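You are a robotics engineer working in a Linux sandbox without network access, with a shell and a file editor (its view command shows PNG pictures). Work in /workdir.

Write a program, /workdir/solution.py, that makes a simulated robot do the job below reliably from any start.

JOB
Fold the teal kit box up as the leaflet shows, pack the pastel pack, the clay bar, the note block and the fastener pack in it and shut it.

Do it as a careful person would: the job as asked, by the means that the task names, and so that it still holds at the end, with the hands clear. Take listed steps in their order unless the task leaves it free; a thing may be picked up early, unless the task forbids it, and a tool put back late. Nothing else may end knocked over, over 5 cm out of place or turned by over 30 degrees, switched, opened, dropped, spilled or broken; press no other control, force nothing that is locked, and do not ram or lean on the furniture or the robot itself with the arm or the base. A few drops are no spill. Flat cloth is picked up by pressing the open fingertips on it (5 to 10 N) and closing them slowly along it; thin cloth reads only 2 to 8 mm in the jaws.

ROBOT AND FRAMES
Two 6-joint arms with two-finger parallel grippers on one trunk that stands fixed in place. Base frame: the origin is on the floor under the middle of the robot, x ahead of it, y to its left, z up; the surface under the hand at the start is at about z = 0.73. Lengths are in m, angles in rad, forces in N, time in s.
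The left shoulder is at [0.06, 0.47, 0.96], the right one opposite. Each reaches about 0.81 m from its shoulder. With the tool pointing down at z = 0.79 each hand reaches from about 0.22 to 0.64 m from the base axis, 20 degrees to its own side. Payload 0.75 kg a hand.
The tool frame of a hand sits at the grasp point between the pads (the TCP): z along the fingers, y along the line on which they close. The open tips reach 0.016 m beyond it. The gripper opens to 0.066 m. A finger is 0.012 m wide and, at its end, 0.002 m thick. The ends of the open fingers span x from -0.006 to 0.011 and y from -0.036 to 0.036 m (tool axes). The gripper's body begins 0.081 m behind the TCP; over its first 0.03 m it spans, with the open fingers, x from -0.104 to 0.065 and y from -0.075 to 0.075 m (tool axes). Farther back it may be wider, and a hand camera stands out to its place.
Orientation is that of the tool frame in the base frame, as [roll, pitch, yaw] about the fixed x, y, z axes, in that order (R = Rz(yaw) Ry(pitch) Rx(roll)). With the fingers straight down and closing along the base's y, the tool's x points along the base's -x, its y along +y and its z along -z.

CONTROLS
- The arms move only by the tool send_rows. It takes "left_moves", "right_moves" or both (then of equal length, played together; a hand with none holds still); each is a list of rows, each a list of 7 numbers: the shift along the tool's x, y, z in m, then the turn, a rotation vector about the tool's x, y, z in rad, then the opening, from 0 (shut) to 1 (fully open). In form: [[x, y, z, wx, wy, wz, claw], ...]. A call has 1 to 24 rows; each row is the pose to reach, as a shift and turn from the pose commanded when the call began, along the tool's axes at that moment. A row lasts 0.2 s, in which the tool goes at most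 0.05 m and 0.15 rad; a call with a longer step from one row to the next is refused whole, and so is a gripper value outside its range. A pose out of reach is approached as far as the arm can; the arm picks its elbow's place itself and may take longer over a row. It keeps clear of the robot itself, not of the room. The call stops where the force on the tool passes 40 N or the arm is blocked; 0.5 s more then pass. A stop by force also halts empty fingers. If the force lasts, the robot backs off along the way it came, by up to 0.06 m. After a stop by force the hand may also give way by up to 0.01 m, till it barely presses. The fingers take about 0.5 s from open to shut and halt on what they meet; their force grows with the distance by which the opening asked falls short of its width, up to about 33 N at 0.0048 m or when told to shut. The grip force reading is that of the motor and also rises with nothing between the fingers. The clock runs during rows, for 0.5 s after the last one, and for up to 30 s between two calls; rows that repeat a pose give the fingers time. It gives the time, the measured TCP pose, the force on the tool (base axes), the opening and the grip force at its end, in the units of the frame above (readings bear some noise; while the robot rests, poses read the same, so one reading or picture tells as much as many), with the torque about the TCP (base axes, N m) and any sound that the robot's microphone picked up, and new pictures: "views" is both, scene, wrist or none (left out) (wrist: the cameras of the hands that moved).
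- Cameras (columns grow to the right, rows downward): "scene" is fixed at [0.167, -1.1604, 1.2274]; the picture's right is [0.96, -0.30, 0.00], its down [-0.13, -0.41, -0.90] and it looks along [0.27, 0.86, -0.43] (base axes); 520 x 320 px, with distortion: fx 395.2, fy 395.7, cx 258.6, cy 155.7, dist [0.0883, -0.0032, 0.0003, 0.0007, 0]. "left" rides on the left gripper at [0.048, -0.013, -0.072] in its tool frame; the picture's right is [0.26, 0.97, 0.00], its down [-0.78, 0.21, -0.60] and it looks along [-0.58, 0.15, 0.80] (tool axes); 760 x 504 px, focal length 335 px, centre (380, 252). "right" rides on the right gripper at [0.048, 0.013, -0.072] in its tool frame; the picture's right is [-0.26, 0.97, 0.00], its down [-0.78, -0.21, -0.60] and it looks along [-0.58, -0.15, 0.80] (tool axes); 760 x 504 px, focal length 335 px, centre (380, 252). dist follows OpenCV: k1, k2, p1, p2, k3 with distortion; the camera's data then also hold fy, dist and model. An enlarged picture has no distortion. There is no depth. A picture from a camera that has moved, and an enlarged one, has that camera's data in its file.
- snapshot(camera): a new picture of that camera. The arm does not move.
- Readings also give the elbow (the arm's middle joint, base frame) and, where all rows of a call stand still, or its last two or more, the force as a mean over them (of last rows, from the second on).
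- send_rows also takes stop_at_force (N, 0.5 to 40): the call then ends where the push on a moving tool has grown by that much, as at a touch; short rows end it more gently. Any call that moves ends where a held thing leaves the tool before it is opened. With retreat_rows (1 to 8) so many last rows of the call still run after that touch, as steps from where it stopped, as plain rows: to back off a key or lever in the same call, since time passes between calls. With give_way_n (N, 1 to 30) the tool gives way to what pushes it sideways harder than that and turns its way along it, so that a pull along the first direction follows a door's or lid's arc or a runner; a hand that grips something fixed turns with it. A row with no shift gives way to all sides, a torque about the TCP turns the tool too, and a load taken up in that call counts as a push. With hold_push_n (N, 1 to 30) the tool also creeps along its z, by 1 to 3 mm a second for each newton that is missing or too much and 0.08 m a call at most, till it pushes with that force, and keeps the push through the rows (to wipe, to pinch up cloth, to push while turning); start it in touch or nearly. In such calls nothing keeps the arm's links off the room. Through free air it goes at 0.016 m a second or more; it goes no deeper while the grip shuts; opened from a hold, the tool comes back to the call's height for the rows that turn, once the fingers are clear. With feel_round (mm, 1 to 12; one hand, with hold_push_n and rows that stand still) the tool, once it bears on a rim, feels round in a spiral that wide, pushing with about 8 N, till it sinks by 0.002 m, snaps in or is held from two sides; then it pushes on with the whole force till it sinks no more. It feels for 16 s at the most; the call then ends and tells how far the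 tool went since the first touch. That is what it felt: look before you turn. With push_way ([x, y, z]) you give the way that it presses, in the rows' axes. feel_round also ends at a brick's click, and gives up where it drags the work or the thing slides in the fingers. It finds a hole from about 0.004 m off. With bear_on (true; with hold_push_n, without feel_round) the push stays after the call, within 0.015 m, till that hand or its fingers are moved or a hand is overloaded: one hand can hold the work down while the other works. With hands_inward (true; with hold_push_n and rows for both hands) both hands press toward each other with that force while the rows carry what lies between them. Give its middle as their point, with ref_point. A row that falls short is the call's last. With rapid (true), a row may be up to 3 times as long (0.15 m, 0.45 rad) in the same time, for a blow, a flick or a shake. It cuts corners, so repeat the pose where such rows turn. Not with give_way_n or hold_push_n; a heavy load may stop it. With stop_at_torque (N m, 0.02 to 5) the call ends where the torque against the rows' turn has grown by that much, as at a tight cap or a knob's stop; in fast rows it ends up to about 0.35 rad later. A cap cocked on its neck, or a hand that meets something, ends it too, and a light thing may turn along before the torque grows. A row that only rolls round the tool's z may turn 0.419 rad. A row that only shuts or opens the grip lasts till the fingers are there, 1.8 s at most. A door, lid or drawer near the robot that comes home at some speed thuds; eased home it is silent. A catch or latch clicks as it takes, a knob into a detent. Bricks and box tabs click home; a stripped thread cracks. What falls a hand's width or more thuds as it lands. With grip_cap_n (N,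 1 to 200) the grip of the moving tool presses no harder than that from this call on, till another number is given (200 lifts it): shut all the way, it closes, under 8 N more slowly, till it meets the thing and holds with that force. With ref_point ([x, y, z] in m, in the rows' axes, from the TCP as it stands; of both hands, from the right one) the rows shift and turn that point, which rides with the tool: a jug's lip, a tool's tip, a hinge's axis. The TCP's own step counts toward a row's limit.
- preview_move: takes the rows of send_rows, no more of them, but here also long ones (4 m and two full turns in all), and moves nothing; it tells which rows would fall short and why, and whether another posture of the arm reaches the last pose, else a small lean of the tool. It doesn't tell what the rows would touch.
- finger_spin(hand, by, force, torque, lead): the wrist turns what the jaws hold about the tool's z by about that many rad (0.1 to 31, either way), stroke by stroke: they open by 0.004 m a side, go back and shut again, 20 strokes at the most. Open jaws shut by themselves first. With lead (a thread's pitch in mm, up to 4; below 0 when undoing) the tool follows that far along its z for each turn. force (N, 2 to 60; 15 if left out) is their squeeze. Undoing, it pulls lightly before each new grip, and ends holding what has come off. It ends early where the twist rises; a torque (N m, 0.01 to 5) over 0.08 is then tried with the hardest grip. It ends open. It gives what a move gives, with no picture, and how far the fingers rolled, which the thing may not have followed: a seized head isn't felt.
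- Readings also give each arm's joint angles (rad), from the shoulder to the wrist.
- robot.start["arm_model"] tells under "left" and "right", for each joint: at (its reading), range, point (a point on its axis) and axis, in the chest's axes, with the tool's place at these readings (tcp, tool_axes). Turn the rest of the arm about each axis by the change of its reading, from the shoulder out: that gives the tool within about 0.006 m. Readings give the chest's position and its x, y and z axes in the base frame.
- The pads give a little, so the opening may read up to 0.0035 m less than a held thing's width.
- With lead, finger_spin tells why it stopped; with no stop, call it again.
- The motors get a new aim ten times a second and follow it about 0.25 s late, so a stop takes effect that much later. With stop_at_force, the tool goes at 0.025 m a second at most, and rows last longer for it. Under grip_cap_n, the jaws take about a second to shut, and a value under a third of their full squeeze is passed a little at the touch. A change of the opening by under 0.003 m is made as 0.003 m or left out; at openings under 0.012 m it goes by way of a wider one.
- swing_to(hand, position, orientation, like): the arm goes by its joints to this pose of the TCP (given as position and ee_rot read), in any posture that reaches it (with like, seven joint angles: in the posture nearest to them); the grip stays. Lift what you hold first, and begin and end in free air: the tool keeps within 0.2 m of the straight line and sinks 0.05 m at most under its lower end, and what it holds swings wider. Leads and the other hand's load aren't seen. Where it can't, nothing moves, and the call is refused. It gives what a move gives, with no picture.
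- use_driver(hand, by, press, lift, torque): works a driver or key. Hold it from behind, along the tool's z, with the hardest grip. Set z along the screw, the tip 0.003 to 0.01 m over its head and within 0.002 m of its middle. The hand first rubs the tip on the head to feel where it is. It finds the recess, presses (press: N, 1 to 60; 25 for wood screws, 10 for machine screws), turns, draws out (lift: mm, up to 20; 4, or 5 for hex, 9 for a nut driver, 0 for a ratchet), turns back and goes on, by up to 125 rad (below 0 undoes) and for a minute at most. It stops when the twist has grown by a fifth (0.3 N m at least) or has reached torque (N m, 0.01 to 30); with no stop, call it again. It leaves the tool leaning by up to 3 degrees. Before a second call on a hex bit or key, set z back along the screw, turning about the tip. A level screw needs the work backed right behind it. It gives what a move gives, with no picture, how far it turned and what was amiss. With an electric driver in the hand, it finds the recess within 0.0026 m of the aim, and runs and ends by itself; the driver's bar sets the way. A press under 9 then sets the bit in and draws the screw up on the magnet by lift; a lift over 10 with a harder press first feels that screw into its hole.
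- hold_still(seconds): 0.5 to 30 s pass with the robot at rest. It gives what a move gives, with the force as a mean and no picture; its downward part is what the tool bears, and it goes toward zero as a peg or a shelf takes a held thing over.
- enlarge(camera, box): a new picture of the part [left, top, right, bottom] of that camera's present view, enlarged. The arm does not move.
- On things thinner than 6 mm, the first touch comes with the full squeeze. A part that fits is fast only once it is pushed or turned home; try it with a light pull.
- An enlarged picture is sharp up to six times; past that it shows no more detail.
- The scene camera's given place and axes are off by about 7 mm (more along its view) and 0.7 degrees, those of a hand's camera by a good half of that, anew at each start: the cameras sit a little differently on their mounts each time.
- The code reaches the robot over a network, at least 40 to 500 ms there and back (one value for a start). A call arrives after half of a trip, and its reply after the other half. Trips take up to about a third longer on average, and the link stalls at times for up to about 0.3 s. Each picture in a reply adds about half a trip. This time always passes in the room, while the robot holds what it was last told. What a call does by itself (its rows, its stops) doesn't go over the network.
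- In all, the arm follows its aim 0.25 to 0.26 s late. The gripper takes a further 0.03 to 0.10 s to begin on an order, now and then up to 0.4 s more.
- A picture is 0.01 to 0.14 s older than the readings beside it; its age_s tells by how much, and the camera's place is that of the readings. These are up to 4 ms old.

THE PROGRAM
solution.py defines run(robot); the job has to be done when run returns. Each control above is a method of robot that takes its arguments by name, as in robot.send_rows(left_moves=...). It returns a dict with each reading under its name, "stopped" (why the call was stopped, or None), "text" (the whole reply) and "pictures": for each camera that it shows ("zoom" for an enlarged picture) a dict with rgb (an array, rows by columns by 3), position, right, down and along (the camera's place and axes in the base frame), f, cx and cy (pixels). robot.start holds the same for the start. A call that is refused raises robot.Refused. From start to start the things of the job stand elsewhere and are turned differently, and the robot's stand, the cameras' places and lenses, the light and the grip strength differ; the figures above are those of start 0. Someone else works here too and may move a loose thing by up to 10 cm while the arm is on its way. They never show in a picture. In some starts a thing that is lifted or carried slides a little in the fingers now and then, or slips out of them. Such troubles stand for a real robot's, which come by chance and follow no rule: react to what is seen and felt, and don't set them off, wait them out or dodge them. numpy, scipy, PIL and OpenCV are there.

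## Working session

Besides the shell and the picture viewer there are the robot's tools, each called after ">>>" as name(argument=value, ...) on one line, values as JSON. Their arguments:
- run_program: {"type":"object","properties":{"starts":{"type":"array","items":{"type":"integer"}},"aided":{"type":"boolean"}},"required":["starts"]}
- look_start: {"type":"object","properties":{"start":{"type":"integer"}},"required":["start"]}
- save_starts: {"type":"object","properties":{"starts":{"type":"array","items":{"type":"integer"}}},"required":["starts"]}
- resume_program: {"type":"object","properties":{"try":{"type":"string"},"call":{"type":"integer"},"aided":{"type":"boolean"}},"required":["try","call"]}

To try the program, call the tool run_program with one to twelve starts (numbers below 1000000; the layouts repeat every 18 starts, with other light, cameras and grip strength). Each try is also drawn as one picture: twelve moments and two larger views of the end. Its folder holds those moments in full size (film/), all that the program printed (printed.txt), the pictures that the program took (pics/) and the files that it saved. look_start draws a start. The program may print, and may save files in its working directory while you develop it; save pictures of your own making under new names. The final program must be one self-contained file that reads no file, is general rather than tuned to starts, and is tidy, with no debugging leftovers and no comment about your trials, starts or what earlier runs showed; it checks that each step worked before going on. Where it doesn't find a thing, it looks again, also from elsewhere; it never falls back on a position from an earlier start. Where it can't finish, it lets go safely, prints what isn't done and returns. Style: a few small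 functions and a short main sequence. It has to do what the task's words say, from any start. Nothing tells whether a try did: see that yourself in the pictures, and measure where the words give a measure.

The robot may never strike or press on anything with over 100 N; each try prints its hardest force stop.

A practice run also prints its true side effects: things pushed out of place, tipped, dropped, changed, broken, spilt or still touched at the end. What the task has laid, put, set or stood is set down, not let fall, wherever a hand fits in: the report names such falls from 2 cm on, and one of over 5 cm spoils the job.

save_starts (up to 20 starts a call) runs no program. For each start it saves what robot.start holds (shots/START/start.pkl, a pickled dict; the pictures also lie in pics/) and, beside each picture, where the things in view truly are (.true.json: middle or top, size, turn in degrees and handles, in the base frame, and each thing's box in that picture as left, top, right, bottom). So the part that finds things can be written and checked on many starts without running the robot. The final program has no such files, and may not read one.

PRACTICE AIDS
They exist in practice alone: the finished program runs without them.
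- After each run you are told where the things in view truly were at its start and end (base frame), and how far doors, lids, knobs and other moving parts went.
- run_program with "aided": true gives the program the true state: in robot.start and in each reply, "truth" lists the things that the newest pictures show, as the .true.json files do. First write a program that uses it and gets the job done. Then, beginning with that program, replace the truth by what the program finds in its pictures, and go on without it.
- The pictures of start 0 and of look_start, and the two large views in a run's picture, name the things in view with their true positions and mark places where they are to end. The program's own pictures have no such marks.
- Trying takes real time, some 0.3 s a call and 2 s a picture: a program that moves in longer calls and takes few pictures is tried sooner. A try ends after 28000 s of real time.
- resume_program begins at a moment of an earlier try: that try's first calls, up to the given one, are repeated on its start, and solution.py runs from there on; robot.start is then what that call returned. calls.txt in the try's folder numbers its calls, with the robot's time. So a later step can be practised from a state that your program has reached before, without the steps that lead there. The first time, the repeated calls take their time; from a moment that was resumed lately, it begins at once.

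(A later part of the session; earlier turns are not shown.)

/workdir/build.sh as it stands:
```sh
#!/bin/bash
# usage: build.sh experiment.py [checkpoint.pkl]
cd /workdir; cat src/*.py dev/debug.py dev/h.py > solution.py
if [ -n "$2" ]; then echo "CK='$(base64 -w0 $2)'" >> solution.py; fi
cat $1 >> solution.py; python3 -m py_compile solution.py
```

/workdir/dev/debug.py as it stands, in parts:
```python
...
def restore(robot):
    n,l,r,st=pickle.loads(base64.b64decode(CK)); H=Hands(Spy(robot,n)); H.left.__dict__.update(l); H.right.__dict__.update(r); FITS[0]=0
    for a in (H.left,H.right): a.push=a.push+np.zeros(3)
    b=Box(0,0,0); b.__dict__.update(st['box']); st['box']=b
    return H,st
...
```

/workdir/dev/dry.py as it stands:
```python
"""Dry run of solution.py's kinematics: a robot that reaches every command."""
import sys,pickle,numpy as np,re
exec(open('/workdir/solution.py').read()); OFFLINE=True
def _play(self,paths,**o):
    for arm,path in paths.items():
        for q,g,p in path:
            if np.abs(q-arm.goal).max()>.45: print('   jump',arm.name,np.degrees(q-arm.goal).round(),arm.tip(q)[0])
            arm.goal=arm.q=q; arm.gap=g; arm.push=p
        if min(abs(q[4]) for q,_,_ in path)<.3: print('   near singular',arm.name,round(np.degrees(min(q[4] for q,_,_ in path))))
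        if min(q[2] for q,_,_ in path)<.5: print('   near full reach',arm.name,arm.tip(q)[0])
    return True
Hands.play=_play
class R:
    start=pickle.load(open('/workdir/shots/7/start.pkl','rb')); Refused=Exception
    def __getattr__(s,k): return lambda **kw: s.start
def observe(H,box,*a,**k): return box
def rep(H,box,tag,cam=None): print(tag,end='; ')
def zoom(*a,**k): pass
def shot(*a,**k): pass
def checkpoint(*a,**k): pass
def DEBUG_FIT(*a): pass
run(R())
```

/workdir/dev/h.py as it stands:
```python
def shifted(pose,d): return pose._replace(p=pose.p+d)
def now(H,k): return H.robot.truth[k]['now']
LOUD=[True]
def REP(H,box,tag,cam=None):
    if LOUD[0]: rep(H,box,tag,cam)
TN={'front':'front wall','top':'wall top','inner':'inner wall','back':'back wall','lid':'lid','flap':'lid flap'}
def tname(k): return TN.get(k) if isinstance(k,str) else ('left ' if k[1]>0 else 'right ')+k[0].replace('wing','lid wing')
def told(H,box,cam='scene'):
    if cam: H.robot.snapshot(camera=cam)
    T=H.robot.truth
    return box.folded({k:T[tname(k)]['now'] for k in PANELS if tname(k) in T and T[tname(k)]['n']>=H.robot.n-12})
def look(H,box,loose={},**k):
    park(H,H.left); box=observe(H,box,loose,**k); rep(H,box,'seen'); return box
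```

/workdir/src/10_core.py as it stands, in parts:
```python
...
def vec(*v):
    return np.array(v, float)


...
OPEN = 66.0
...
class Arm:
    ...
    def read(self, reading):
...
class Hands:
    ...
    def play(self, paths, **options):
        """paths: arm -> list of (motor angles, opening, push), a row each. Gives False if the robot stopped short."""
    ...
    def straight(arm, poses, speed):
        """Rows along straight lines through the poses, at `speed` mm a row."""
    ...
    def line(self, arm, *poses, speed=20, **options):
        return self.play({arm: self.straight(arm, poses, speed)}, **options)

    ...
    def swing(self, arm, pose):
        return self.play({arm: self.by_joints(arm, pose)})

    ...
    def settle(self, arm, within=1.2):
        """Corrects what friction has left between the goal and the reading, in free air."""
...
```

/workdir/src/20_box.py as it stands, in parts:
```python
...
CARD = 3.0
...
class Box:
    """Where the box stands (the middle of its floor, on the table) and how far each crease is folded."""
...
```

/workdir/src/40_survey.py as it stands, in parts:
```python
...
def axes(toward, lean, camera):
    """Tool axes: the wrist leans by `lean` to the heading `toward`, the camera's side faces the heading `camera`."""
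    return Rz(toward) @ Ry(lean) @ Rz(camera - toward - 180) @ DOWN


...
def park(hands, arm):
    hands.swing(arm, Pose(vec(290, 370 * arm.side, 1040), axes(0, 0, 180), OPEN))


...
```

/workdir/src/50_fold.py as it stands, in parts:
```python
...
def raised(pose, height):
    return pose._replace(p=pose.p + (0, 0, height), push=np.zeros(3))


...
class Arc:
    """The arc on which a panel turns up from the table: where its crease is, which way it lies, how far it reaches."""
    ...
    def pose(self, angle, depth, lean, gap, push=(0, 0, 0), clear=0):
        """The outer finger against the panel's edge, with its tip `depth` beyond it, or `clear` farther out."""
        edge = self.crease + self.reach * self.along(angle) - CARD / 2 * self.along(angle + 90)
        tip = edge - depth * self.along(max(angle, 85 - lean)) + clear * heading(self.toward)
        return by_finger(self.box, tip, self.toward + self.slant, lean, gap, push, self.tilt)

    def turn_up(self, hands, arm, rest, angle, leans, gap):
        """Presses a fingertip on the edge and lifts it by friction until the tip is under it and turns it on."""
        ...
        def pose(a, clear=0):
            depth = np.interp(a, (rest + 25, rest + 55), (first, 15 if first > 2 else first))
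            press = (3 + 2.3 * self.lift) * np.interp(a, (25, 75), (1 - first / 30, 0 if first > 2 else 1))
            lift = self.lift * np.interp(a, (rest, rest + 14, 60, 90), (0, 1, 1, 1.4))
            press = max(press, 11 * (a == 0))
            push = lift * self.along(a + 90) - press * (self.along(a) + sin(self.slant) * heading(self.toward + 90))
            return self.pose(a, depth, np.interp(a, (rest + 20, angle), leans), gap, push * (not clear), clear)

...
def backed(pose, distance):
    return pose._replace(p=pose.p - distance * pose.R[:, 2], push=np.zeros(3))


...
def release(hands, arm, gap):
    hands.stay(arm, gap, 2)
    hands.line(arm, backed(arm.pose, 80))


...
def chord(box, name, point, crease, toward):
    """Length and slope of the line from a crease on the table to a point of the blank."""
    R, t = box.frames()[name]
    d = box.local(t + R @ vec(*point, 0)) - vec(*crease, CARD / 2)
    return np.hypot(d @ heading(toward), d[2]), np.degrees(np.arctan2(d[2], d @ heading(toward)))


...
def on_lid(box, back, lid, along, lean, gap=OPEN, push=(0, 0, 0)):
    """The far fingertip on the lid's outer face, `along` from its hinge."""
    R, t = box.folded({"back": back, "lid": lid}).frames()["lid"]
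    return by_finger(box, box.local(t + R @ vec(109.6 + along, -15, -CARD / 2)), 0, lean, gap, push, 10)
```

>>> resume_program(try="runs/054_start7", call=531, aided=true)

```text
start 7: the program ran to its end; ended at 1214 s after 40 calls; force stops 0; side effects: kit box lid is still touched; picture: runs/056_start7/film.png
truly, at the start (base frame, m): teal kit box middle [0.335, -0.153, 0.731], turned -84.0 degrees; pastel pack middle [0.423, 0.202, 0.747], turned -82.0 degrees; teal kit box inside top [0.337, -0.152, 0.733], turned -84.0 degrees; clay bar middle [0.333, 0.19, 0.748], turned -82.0 degrees; note block middle [0.436, 0.1, 0.747], turned -82.0 degrees; fastener pack middle [0.347, 0.088, 0.748], turned -82.0 degrees; school goods board middle [0.384, 0.151, 0.734], turned -82.0 degrees; teal kit box left front ear middle [0.235, -0.06, 0.731], turned to -0.0 degrees (shut 90.0, open 0.0); teal kit box left side middle [0.325, -0.05, 0.731], turned to 0.0 degrees (shut 90.0, open 0.0); teal kit box front wall middle [0.248, -0.162, 0.731], turned to -0.0 degrees (shut 90.0, open 0.0); teal kit box wall top middle [0.223, -0.164, 0.731], turned to -0.0 degrees (shut 90.0, open 0.0); teal kit box inner wall middle [0.198, -0.167, 0.731], turned to -0.0 degrees (shut 90.0, open 0.0); teal kit box left back ear middle [0.412, -0.041, 0.731], turned to 0.0 degrees (shut 90.0, open 0.0); teal kit box left lid wing middle [0.499, -0.042, 0.731], turned to 0.0 degrees (shut 90.0, open 0.0); teal kit box back wall middle [0.423, -0.143, 0.731], turned to -0.0 degrees (shut 90.0, open 0.0); teal kit box right front ear middle [0.256, -0.265, 0.731], turned to -0.0 degrees (shut 90.0, open 0.0)
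truly, at the end (base frame, m): teal kit box middle [0.299, -0.117, 0.731], turned -98.0 degrees; pastel pack middle [0.423, 0.202, 0.747], turned -82.0 degrees; teal kit box inside top [0.301, -0.118, 0.733], turned -98.0 degrees; clay bar middle [0.333, 0.19, 0.748], turned -82.0 degrees; note block middle [0.436, 0.1, 0.747], turned -82.0 degrees; fastener pack middle [0.347, 0.088, 0.748], turned -82.0 degrees; teal kit box lid flap middle [0.25, -0.111, 0.783], turned to 103.3 degrees (shut 90.0, open 0.0); teal kit box lid middle [0.309, -0.119, 0.788], turned to 81.9 degrees (shut 90.0, open 0.0); teal kit box wall top middle [0.236, -0.109, 0.775], turned to 81.9 degrees (shut 90.0, open 0.0); teal kit box inner wall middle [0.24, -0.109, 0.754], turned to 97.1 degrees (shut 90.0, open 0.0); teal kit box front wall middle [0.233, -0.108, 0.753], turned to 89.4 degrees (shut 90.0, open 0.0); teal kit box right front ear middle [0.229, -0.162, 0.752], turned to 89.6 degrees (shut 90.0, open 0.0); teal kit box right lid wing middle [0.292, -0.194, 0.772], turned to 90.9 degrees (shut 90.0, open 0.0); teal kit box right side middle [0.288, -0.197, 0.753], turned to 91.5 degrees (shut 90.0, open 0.0); teal kit box left front ear middle [0.244, -0.055, 0.753], turned to 89.5 degrees (shut 90.0, open 0.0); teal kit box back wall middle [0.367, -0.126, 0.753], turned to 85.8 degrees (shut 90.0, open 0.0)
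truly, parts that move: teal kit box left front ear turns from 90 (shut) to 0 (open) degrees: -0 at the start, -0 to 89.6 on the way, 89.5 at the end; teal kit box left side turns from 90 (shut) to 0 (open) degrees: 0 at the start, 0 to 88.7 on the way, 88.6 at the end; teal kit box front wall turns from 90 (shut) to 0 (open) degrees: -0 at the start, -0 to 89.9 on the way, 89.4 at the end; teal kit box wall top turns from 90 (shut) to 0 (open) degrees: -0 at the start, -0 to 82.3 on the way, 81.9 at the end; teal kit box inner wall turns from 90 (shut) to 0 (open) degrees: -0 at the start, -0 to 98.2 on the way, 97.1 at the end; teal kit box left back ear turns from 90 (shut) to 0 (open) degrees: 0 at the start, 0 to 90 on the way, 90 at the end; teal kit box left lid wing turns from 90 (shut) to 0 (open) degrees: 0 at the start, 0 to 91.8 on the way, 90.7 at the end; teal kit box back wall turns from 90 (shut) to 0 (open) degrees: -0 at the start, -0 to 90.6 on the way, 85.8 at the end
[540] 138: back=91 front=90 inner=98 LBE=90 LFE=90 LLW=92 LS=89 lid=48 flap=90 RBE=90 RLW=91 RS=92 top=82 box(-8 -2 -0 y1 t0) |l -66 39 29 e -1 -2 -0 F 1 -1 5 w8.6 g33
   ! 541 left hand out of reach, approached as far as the arm can: row 1 (row 1: the arm would meet the 
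[545] holder off:  box(-11 -3 -0 y-3 t0)
checkpoint half at call 545
[547] 90 55: lid=54 box(-11 -3 -0 y-4 t0) |r -46 -17 101 e -0 -2 -3 F 1 -0 4 w65.9 g0
[549] 90 61: lid=60 box(-11 -3 -0 y-4 t0) |r -43 -17 86 e -0 -2 -2 F 1 0 4 w65.9 g0
[551] 90 67: lid=68 flap=100 box(-10 -3 -0 y-4 t0) |r -33 -17 72 e -2 -2 -3 F -0 1 4 w51.8 g0
[553] 90 71: back=85 lid=76 flap=126 box(-10 -2 -0 y-5 t0) |r -26 -16 69 e -0 -1 -0 F -1 -1 8 w44.5 g7
[557] 90 75: lid=77 RFE=90 box(-9 -1 -0 y-5 t0) |r -26 -15 66 e 1 -0 3 F -1 -2 11 w44.8 g8
[559] 90 79: lid=80 box(-8 0 -0 y-5 t0) |r -28 -14 62 e 2 1 2 F -4 -5 9 w46.7 g8
[561] 90 83: back=91 lid=84 flap=103 box(-11 -2 -0 y-5 t0) |r -42 -16 56 e 0 -1 -2 F -4 -3 3 w59.8 g0
[563] 90 90: lid=91 box(-19 -1 -0 y-6 t0) |r -52 -16 50 e 2 -0 -1 F -3 -3 4 w64.0 g0
[565] 8N: lid=93 box(-19 -2 -0 y-6 t0) |r -52 -17 48 e 2 -1 -4 F 0 2 4 w63.7 g0
[567] 16N:  box(-19 -2 -0 y-6 t0) |r -52 -17 47 e 2 -1 -5 F -0 2 13 w63.7 g0
checkpoint pressed at call 568
[570] free: back=86 lid=82 box(-22 -3 -0 y-7 t0) |r -52 -17 67 e 2 -1 0 F -1 0 -3 w63.7 g0
```

```bash
cd /workdir
cat > dev/e29.py <<'E'
def run(robot):
    H,st=restore(robot); box=st['box']; L,Rr=H.left,H.right
    reach,rest=chord(box,'lid',(232.3,0),(66.5,0),0); LOUD[0]=False
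    Arc(box,(66.5,-5),0,reach-2,200,tilt=20).turn_up(H,Rr,rest,85,(2,2),OPEN)
    H.line(Rr,on_lid(box,75,32,104,5),on_lid(box,85,40,108,5,push=(-1,0,-1)),on_lid(box,90,49,106,5,push=(-1,0,-1)),speed=8); rep(H,box,'138','scene')
    H.line(L,L.pose._replace(gap=14,push=np.zeros(3))); release(H,L,14); park(H,L); rep(H,box,'holder off','scene')
    checkpoint('half',H,box=box)
    for b,l,a,lean,gap in ((90,55,92,0,66),(90,61,86,-3,62),(90,67,78,-5,50),(90,71,76,-5,45),(90,75,76,-5,45),(90,79,76,-3,47),(90,83,80,4,60),(90,90,88,10,66)):
        H.line(Rr,on_lid(box,b,l,a,lean,gap,(0,0,-3)),speed=5); rep(H,box,f'{b} {l}','scene')
    H.line(Rr,on_lid(box,90,90,88,10,66,(0,0,-12)),speed=3); rep(H,box,f'12N','scene')
    checkpoint('pressed',H,box=box)
    H.robot.hold_still(seconds=12)
    H.line(Rr,raised(Rr.pose,40),speed=3); rep(H,box,'free','scene'); H.robot.hold_still(seconds=30); rep(H,box,'later','scene');zoom(H,box,(0,0,30),100)
E
./build.sh dev/e29.py runs/053_start7/ck_flap2.pkl; python3 dev/dry.py
```

```text
138; holder off; 90 55; 90 61; 90 67; 90 71; 90 75; 90 79; 90 83; 90 90; 12N; free; later; 
```

>>> resume_program(try="runs/053_start7", call=507, aided=true)

```text
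start 7: the program ran to its end; ended at 1209 s after 40 calls; force stops 0; side effects: kit box flap is still touched; picture: runs/057_start7/film.png
truly, at the start (base frame, m): teal kit box middle [0.335, -0.153, 0.731], turned -84.0 degrees; pastel pack middle [0.423, 0.202, 0.747], turned -82.0 degrees; teal kit box inside top [0.337, -0.152, 0.733], turned -84.0 degrees; clay bar middle [0.333, 0.19, 0.748], turned -82.0 degrees; note block middle [0.436, 0.1, 0.747], turned -82.0 degrees; fastener pack middle [0.347, 0.088, 0.748], turned -82.0 degrees; school goods board middle [0.384, 0.151, 0.734], turned -82.0 degrees; teal kit box left front ear middle [0.235, -0.06, 0.731], turned to -0.0 degrees (shut 90.0, open 0.0); teal kit box left side middle [0.325, -0.05, 0.731], turned to 0.0 degrees (shut 90.0, open 0.0); teal kit box front wall middle [0.248, -0.162, 0.731], turned to -0.0 degrees (shut 90.0, open 0.0); teal kit box wall top middle [0.223, -0.164, 0.731], turned to -0.0 degrees (shut 90.0, open 0.0); teal kit box inner wall middle [0.198, -0.167, 0.731], turned to -0.0 degrees (shut 90.0, open 0.0); teal kit box left back ear middle [0.412, -0.041, 0.731], turned to 0.0 degrees (shut 90.0, open 0.0); teal kit box left lid wing middle [0.499, -0.042, 0.731], turned to 0.0 degrees (shut 90.0, open 0.0); teal kit box back wall middle [0.423, -0.143, 0.731], turned to -0.0 degrees (shut 90.0, open 0.0); teal kit box right front ear middle [0.256, -0.265, 0.731], turned to -0.0 degrees (shut 90.0, open 0.0)
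truly, at the end (base frame, m): teal kit box middle [0.306, -0.117, 0.731], turned -93.0 degrees; pastel pack middle [0.423, 0.202, 0.747], turned -82.0 degrees; teal kit box inside top [0.308, -0.117, 0.733], turned -93.0 degrees; clay bar middle [0.333, 0.19, 0.748], turned -82.0 degrees; note block middle [0.436, 0.1, 0.747], turned -82.0 degrees; fastener pack middle [0.347, 0.088, 0.748], turned -82.0 degrees; teal kit box lid flap middle [0.252, -0.114, 0.831], turned to 33.3 degrees (shut 90.0, open 0.0); teal kit box lid middle [0.323, -0.118, 0.803], turned to 68.8 degrees (shut 90.0, open 0.0); teal kit box wall top middle [0.242, -0.114, 0.775], turned to 83.0 degrees (shut 90.0, open 0.0); teal kit box inner wall middle [0.246, -0.114, 0.754], turned to 96.0 degrees (shut 90.0, open 0.0); teal kit box right lid wing middle [0.31, -0.194, 0.79], turned to 91.4 degrees (shut 90.0, open 0.0); teal kit box front wall middle [0.239, -0.114, 0.753], turned to 89.4 degrees (shut 90.0, open 0.0); teal kit box right front ear middle [0.24, -0.168, 0.752], turned to 89.6 degrees (shut 90.0, open 0.0); teal kit box right side middle [0.302, -0.198, 0.753], turned to 91.5 degrees (shut 90.0, open 0.0); teal kit box left side middle [0.31, -0.036, 0.753], turned to 90.9 degrees (shut 90.0, open 0.0); teal kit box back wall middle [0.375, -0.12, 0.753], turned to 83.1 degrees (shut 90.0, open 0.0)
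truly, parts that move: teal kit box left front ear turns from 90 (shut) to 0 (open) degrees: -0 at the start, -0 to -0 on the way, -0 at the end; teal kit box left side turns from 90 (shut) to 0 (open) degrees: 0 at the start, 0 to 91.1 on the way, 90.9 at the end; teal kit box front wall turns from 90 (shut) to 0 (open) degrees: -0 at the start, -0 to 90 on the way, 89.4 at the end; teal kit box wall top turns from 90 (shut) to 0 (open) degrees: -0 at the start, -0 to 83.6 on the way, 83 at the end; teal kit box inner wall turns from 90 (shut) to 0 (open) degrees: -0 at the start, -0 to 97 on the way, 96 at the end; teal kit box left back ear turns from 90 (shut) to 0 (open) degrees: 0 at the start, 0 to 90.1 on the way, 89.2 at the end; teal kit box left lid wing turns from 90 (shut) to 0 (open) degrees: 0 at the start, 0 to 91.9 on the way, 91.8 at the end; teal kit box back wall turns from 90 (shut) to 0 (open) degrees: -0 at the start, -0 to 90.6 on the way, 83.1 at the end
[517] 138: back=84 front=90 inner=97 LBE=89 LLW=92 LS=91 lid=57 flap=66 RBE=90 RLW=91 RS=92 top=84 box(-7 -3 -0 y0 t0) |l -65 39 29 e -1 -2 -0 F 1 0 5 w8.6 g33
[522] holder off:  box(-9 -4 -0 y-2 t0)
checkpoint half at call 522
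[524] 90 55: back=90 box(-9 -4 -0 y-2 t0) |r -41 -17 95 e 0 -2 -3 F 1 -0 4 w65.6 g0
[526] 90 61: back=85 lid=65 box(-10 -3 -0 y-2 t0) |r -38 -17 85 e 1 -2 -1 F 1 -2 7 w63.4 g5
[528] 90 67: back=89 lid=73 flap=73 box(-1 -3 -0 y-2 t0) |r -32 -16 71 e -3 -2 -3 F -0 1 3 w50.2 g0
[530] 90 71: lid=78 flap=70 box(3 -3 -0 y-2 t0) |r -30 -17 65 e -3 -3 -4 F -5 -3 3 w45.1 g0
[532] 90 75: flap=65 box(4 -2 -0 y-2 t0) |r -30 -16 60 e -1 -2 -3 F 1 -1 3 w45.1 g0
[534] 90 79: lid=82 flap=54 box(5 -3 -0 y-2 t0) |r -32 -16 56 e -0 -1 -3 F -3 -3 2 w48.0 g0
[536] 90 83: back=91 flap=48 box(2 -2 -0 y-2 t0) |r -39 -16 57 e 4 -1 -1 F -3 -4 6 w60.2 g0
[538] 90 90: lid=86 flap=27 box(-0 -1 -0 y-2 t0) |r -44 -15 56 e 10 1 5 F -0 -4 9 w64.6 g1
[540] 12N: flap=9 box(-0 -1 -0 y-2 t0) |r -44 -16 54 e 10 0 2 F 2 -0 16 w64.3 g0
checkpoint pressed at call 540
[543] free: back=84 lid=70 flap=33 box(-15 -5 -0 y-4 t0) |r -50 -17 91 e 4 -1 -1 F 0 -0 -4 w64.3 g0
[545] later: lid=69 box(-15 -5 -0 y-4 t0) |r -50 -17 91 e 4 -1 -1 F 0 -0 -4 w64.3 g0
```

```bash
cd /workdir
python3 - <<'E'
s=open('src/50_fold.py').read()
s=s.replace("vec(109.6 + along, -15, -CARD / 2)","vec(109.6 + along, 5, -CARD / 2)")
open('src/50_fold.py','w').write(s)
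E
cat > dev/e30.py <<'E'
def run(robot):
    H,st=restore(robot); box=st['box']; L,Rr=H.left,H.right
    box=Box(box.x-2,box.y-1,box.yaw-2,box.z,box.folds)
    p=box.pose((77,0,33),axes(110,40,-90),1.5)
    H.swing(L,raised(backed(p,50),50)._replace(p=raised(backed(p,50),50).p+(15,0,0))); H.line(L,shifted(p,(8,0,0))); H.settle(L); H.line(L,p._replace(push=vec(-1,0,0)),speed=3); rep(H,box,'stop','scene')
    H.line(Rr,on_lid(box,90,52,100,2,66,(0,0,-2)),speed=5)
    for b,l,a,lean,gap,f in ((90,57,92,-6,66,0),(90,62,84,-8,60,1),(90,66,78,-8,48,3),(90,70,76,-8,44,5),(90,75,76,-6,44,5),(90,79,76,-3,46,3),(90,83,80,4,60,0),(90,90,88,10,66,0)):
        H.play({L:[(L.goal,1.5,vec(-1-f,0,0))],Rr:H.straight(Rr,[on_lid(box,b,l,a,lean,gap,(f,0,-3))],5)}); rep(H,box,f'{b} {l}','scene')
        if l==70: zoom(H,box,(0,0,30),100)
    H.line(Rr,on_lid(box,90,90,88,10,66,(0,0,-12)),speed=3); rep(H,box,f'12N','scene')
    checkpoint('pressed',H,box=box)
    H.robot.hold_still(seconds=12)
    H.line(Rr,raised(Rr.pose,40),speed=3); rep(H,box,'free','scene'); H.line(L,raised(shifted(L.pose,(15,0,0)),30)); H.robot.hold_still(seconds=30); rep(H,box,'later','scene');zoom(H,box,(0,0,30),100)
E
./build.sh dev/e30.py runs/057_start7/ck_half.pkl; python3 dev/dry.py
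```

```text
stop; 90 57; 90 62; 90 66; 90 70; 90 75; 90 79; 90 83; 90 90; 12N; free; later; 
```

>>> resume_program(try="runs/057_start7", call=522, aided=true)

```text
start 7: the program ran to its end; ended at 1224 s after 34 calls; force stops 0; side effects: kit box lid is still touched; picture: runs/058_start7/film.png
truly, at the start (base frame, m): teal kit box middle [0.335, -0.153, 0.731], turned -84.0 degrees; pastel pack middle [0.423, 0.202, 0.747], turned -82.0 degrees; teal kit box inside top [0.337, -0.152, 0.733], turned -84.0 degrees; clay bar middle [0.333, 0.19, 0.748], turned -82.0 degrees; note block middle [0.436, 0.1, 0.747], turned -82.0 degrees; fastener pack middle [0.347, 0.088, 0.748], turned -82.0 degrees; school goods board middle [0.384, 0.151, 0.734], turned -82.0 degrees; teal kit box left front ear middle [0.235, -0.06, 0.731], turned to -0.0 degrees (shut 90.0, open 0.0); teal kit box left side middle [0.325, -0.05, 0.731], turned to 0.0 degrees (shut 90.0, open 0.0); teal kit box front wall middle [0.248, -0.162, 0.731], turned to -0.0 degrees (shut 90.0, open 0.0); teal kit box wall top middle [0.223, -0.164, 0.731], turned to -0.0 degrees (shut 90.0, open 0.0); teal kit box inner wall middle [0.198, -0.167, 0.731], turned to -0.0 degrees (shut 90.0, open 0.0); teal kit box left back ear middle [0.412, -0.041, 0.731], turned to 0.0 degrees (shut 90.0, open 0.0); teal kit box left lid wing middle [0.499, -0.042, 0.731], turned to 0.0 degrees (shut 90.0, open 0.0); teal kit box back wall middle [0.423, -0.143, 0.731], turned to -0.0 degrees (shut 90.0, open 0.0); teal kit box right front ear middle [0.256, -0.265, 0.731], turned to -0.0 degrees (shut 90.0, open 0.0)
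truly, at the end (base frame, m): teal kit box middle [0.273, -0.126, 0.731], turned -80.0 degrees; pastel pack middle [0.423, 0.202, 0.747], turned -82.0 degrees; teal kit box inside top [0.275, -0.126, 0.733], turned -80.0 degrees; clay bar middle [0.333, 0.19, 0.748], turned -82.0 degrees; note block middle [0.436, 0.1, 0.747], turned -82.0 degrees; fastener pack middle [0.347, 0.088, 0.748], turned -82.0 degrees; teal kit box lid middle [0.309, -0.12, 0.817], turned to 60.1 degrees (shut 90.0, open 0.0); teal kit box lid flap middle [0.252, -0.129, 0.855], turned to 71.3 degrees (shut 90.0, open 0.0); teal kit box back wall middle [0.345, -0.114, 0.752], turned to 73.6 degrees (shut 90.0, open 0.0); teal kit box right back ear middle [0.345, -0.171, 0.752], turned to 89.5 degrees (shut 90.0, open 0.0); teal kit box left back ear middle [0.327, -0.059, 0.753], turned to 88.8 degrees (shut 90.0, open 0.0); teal kit box right lid wing middle [0.309, -0.198, 0.808], turned to 91.2 degrees (shut 90.0, open 0.0); teal kit box right side middle [0.287, -0.206, 0.753], turned to 91.5 degrees (shut 90.0, open 0.0); teal kit box wall top middle [0.211, -0.136, 0.775], turned to 83.0 degrees (shut 90.0, open 0.0); teal kit box left side middle [0.26, -0.046, 0.753], turned to 90.9 degrees (shut 90.0, open 0.0); teal kit box inner wall middle [0.214, -0.136, 0.754], turned to 96.0 degrees (shut 90.0, open 0.0)
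truly, parts that move: teal kit box left front ear turns from 90 (shut) to 0 (open) degrees: -0 at the start, -0 to -0 on the way, -0 at the end; teal kit box left side turns from 90 (shut) to 0 (open) degrees: 0 at the start, 0 to 91.1 on the way, 90.9 at the end; teal kit box front wall turns from 90 (shut) to 0 (open) degrees: -0 at the start, -0 to 90 on the way, 89.4 at the end; teal kit box wall top turns from 90 (shut) to 0 (open) degrees: -0 at the start, -0 to 83.6 on the way, 83 at the end; teal kit box inner wall turns from 90 (shut) to 0 (open) degrees: -0 at the start, -0 to 97 on the way, 96 at the end; teal kit box left back ear turns from 90 (shut) to 0 (open) degrees: 0 at the start, 0 to 90 on the way, 88.8 at the end; teal kit box left lid wing turns from 90 (shut) to 0 (open) degrees: 0 at the start, 0 to 91.9 on the way, 91.6 at the end; teal kit box back wall turns from 90 (shut) to 0 (open) degrees: -0 at the start, -0 to 90.6 on the way, 73.6 at the end
inner=96 LBE=90 LLW=92 LS=91 lid=66 flap=66 RBE=90 RLW=91 RS=92? top=83 box(-20 -4 -0 y0 t0) |l 75 -4 35 e -2 -4 2 F 8 -9 -2 w1.6 g0
[532] 90 57:  box(-20 -4 -0 y0 t0) |l 74 -4 35 e -3 -4 2 F 7 -7 -2 w1.6 g0 |r -43 4 89 e -1 -2 -3 F 2 3 1 w65.6 g0
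[534] 90 62: lid=70 flap=92 box(-21 -4 -0 y1 t0) |l 73 -4 35 e -4 -4 2 F 3 -1 -1 w1.3 g0 |r -41 3 76 e -4 -2 -6 F -3 -2 4 w59.5 g1
[536] 90 66: back=85 lid=78 flap=114 box(-21 -3 -0 y0 t0) |l 75 -3 35 e -2 -3 2 F 7 -2 1 w0.6 g0 |r -38 6 70 e -10 0 -4 F -11 -6 4 w48.6 g4
   ! 537 left hand out of reach, approached as far as the arm can: row 1 (row 1: the arm would meet the 
[538] 90 70:  box(-19 -2 -0 y0 t0) |l 77 -2 36 e 0 0 0 F 10 -6 -1 w0.6 g0 |r -37 7 68 e -11 2 -1 F -12 -4 4 w47.0 g5
   ! 540 left hand out of reach, approached as far as the arm can: row 1 (row 1: the arm would meet the 
   ! 540 right hand out of reach, approached as far as the arm can: row 1 (row 1: the arm would meet the
[541] 90 75: RFE=90 box(-17 -1 -0 y-1 t0) |l 78 -2 37 e 0 0 0 F 9 -3 1 w0.6 g0 |r -36 9 68 e 0 0 0 F -11 -2 5 w45.1 g4
   ! 542 left hand out of reach, approached as far as the arm can: row 1 (row 1: the arm would meet the 
   ! 542 right hand out of reach, approached as far as the arm can: row 1 (row 1: the arm would meet the
[543] 90 79:  box(-17 -1 -0 y-1 t0) |l 78 -2 37 e 0 0 0 F 10 -3 0 w0.6 g0 |r -36 9 68 e 0 0 0 F -9 -1 4 w45.1 g4
   ! 544 left hand out of reach, approached as far as the arm can: row 1 (row 1: the arm would meet the 
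   ! 544 right hand out of reach, approached as far as the arm can: row 1 (row 1: the arm would meet the
[545] 90 83: lid=74 flap=119 box(-17 -2 -0 y0 t0) |l 77 -3 37 e 0 0 0 F 9 -2 -1 w0.6 g0 |r -29 7 69 e 0 0 0 F -8 -4 3 w51.8 g2
   ! 546 left hand out of reach, approached as far as the arm can: row 1 (row 1: the arm would meet the 
   ! 546 right hand out of reach, approached as far as the arm can: row 1 (row 1: the arm would meet the
[547] 90 90: back=87 lid=69 box(-18 -4 -0 y0 t0) |l 74 -5 38 e 0 0 0 F 7 -2 -0 w1.0 g0 |r -25 5 69 e 0 0 0 F -6 -4 2 w61.1 g1
   ! 548 right hand out of reach, approached as far as the arm can: row 1 (row 1: the arm would meet the
[549] 12N:  box(-18 -4 -0 y0 t0) |l 74 -5 38 e -1 -0 0 F 6 -2 1 w1.0 g0 |r -24 5 69 e 0 0 0 F -3 -2 2 w65.9 g0
checkpoint pressed at call 549
[552] free: lid=65 flap=71 box(-30 -11 -0 y6 t0) |l 54 -16 42 e -20 -12 4 F 2 -3 3 w1.6 g0
[555] later: back=74 lid=60 box(-46 -13 -0 y11 t0) |l 60 -18 66 e -29 -13 -1 F -2 0 -10 w1.9 g1
```

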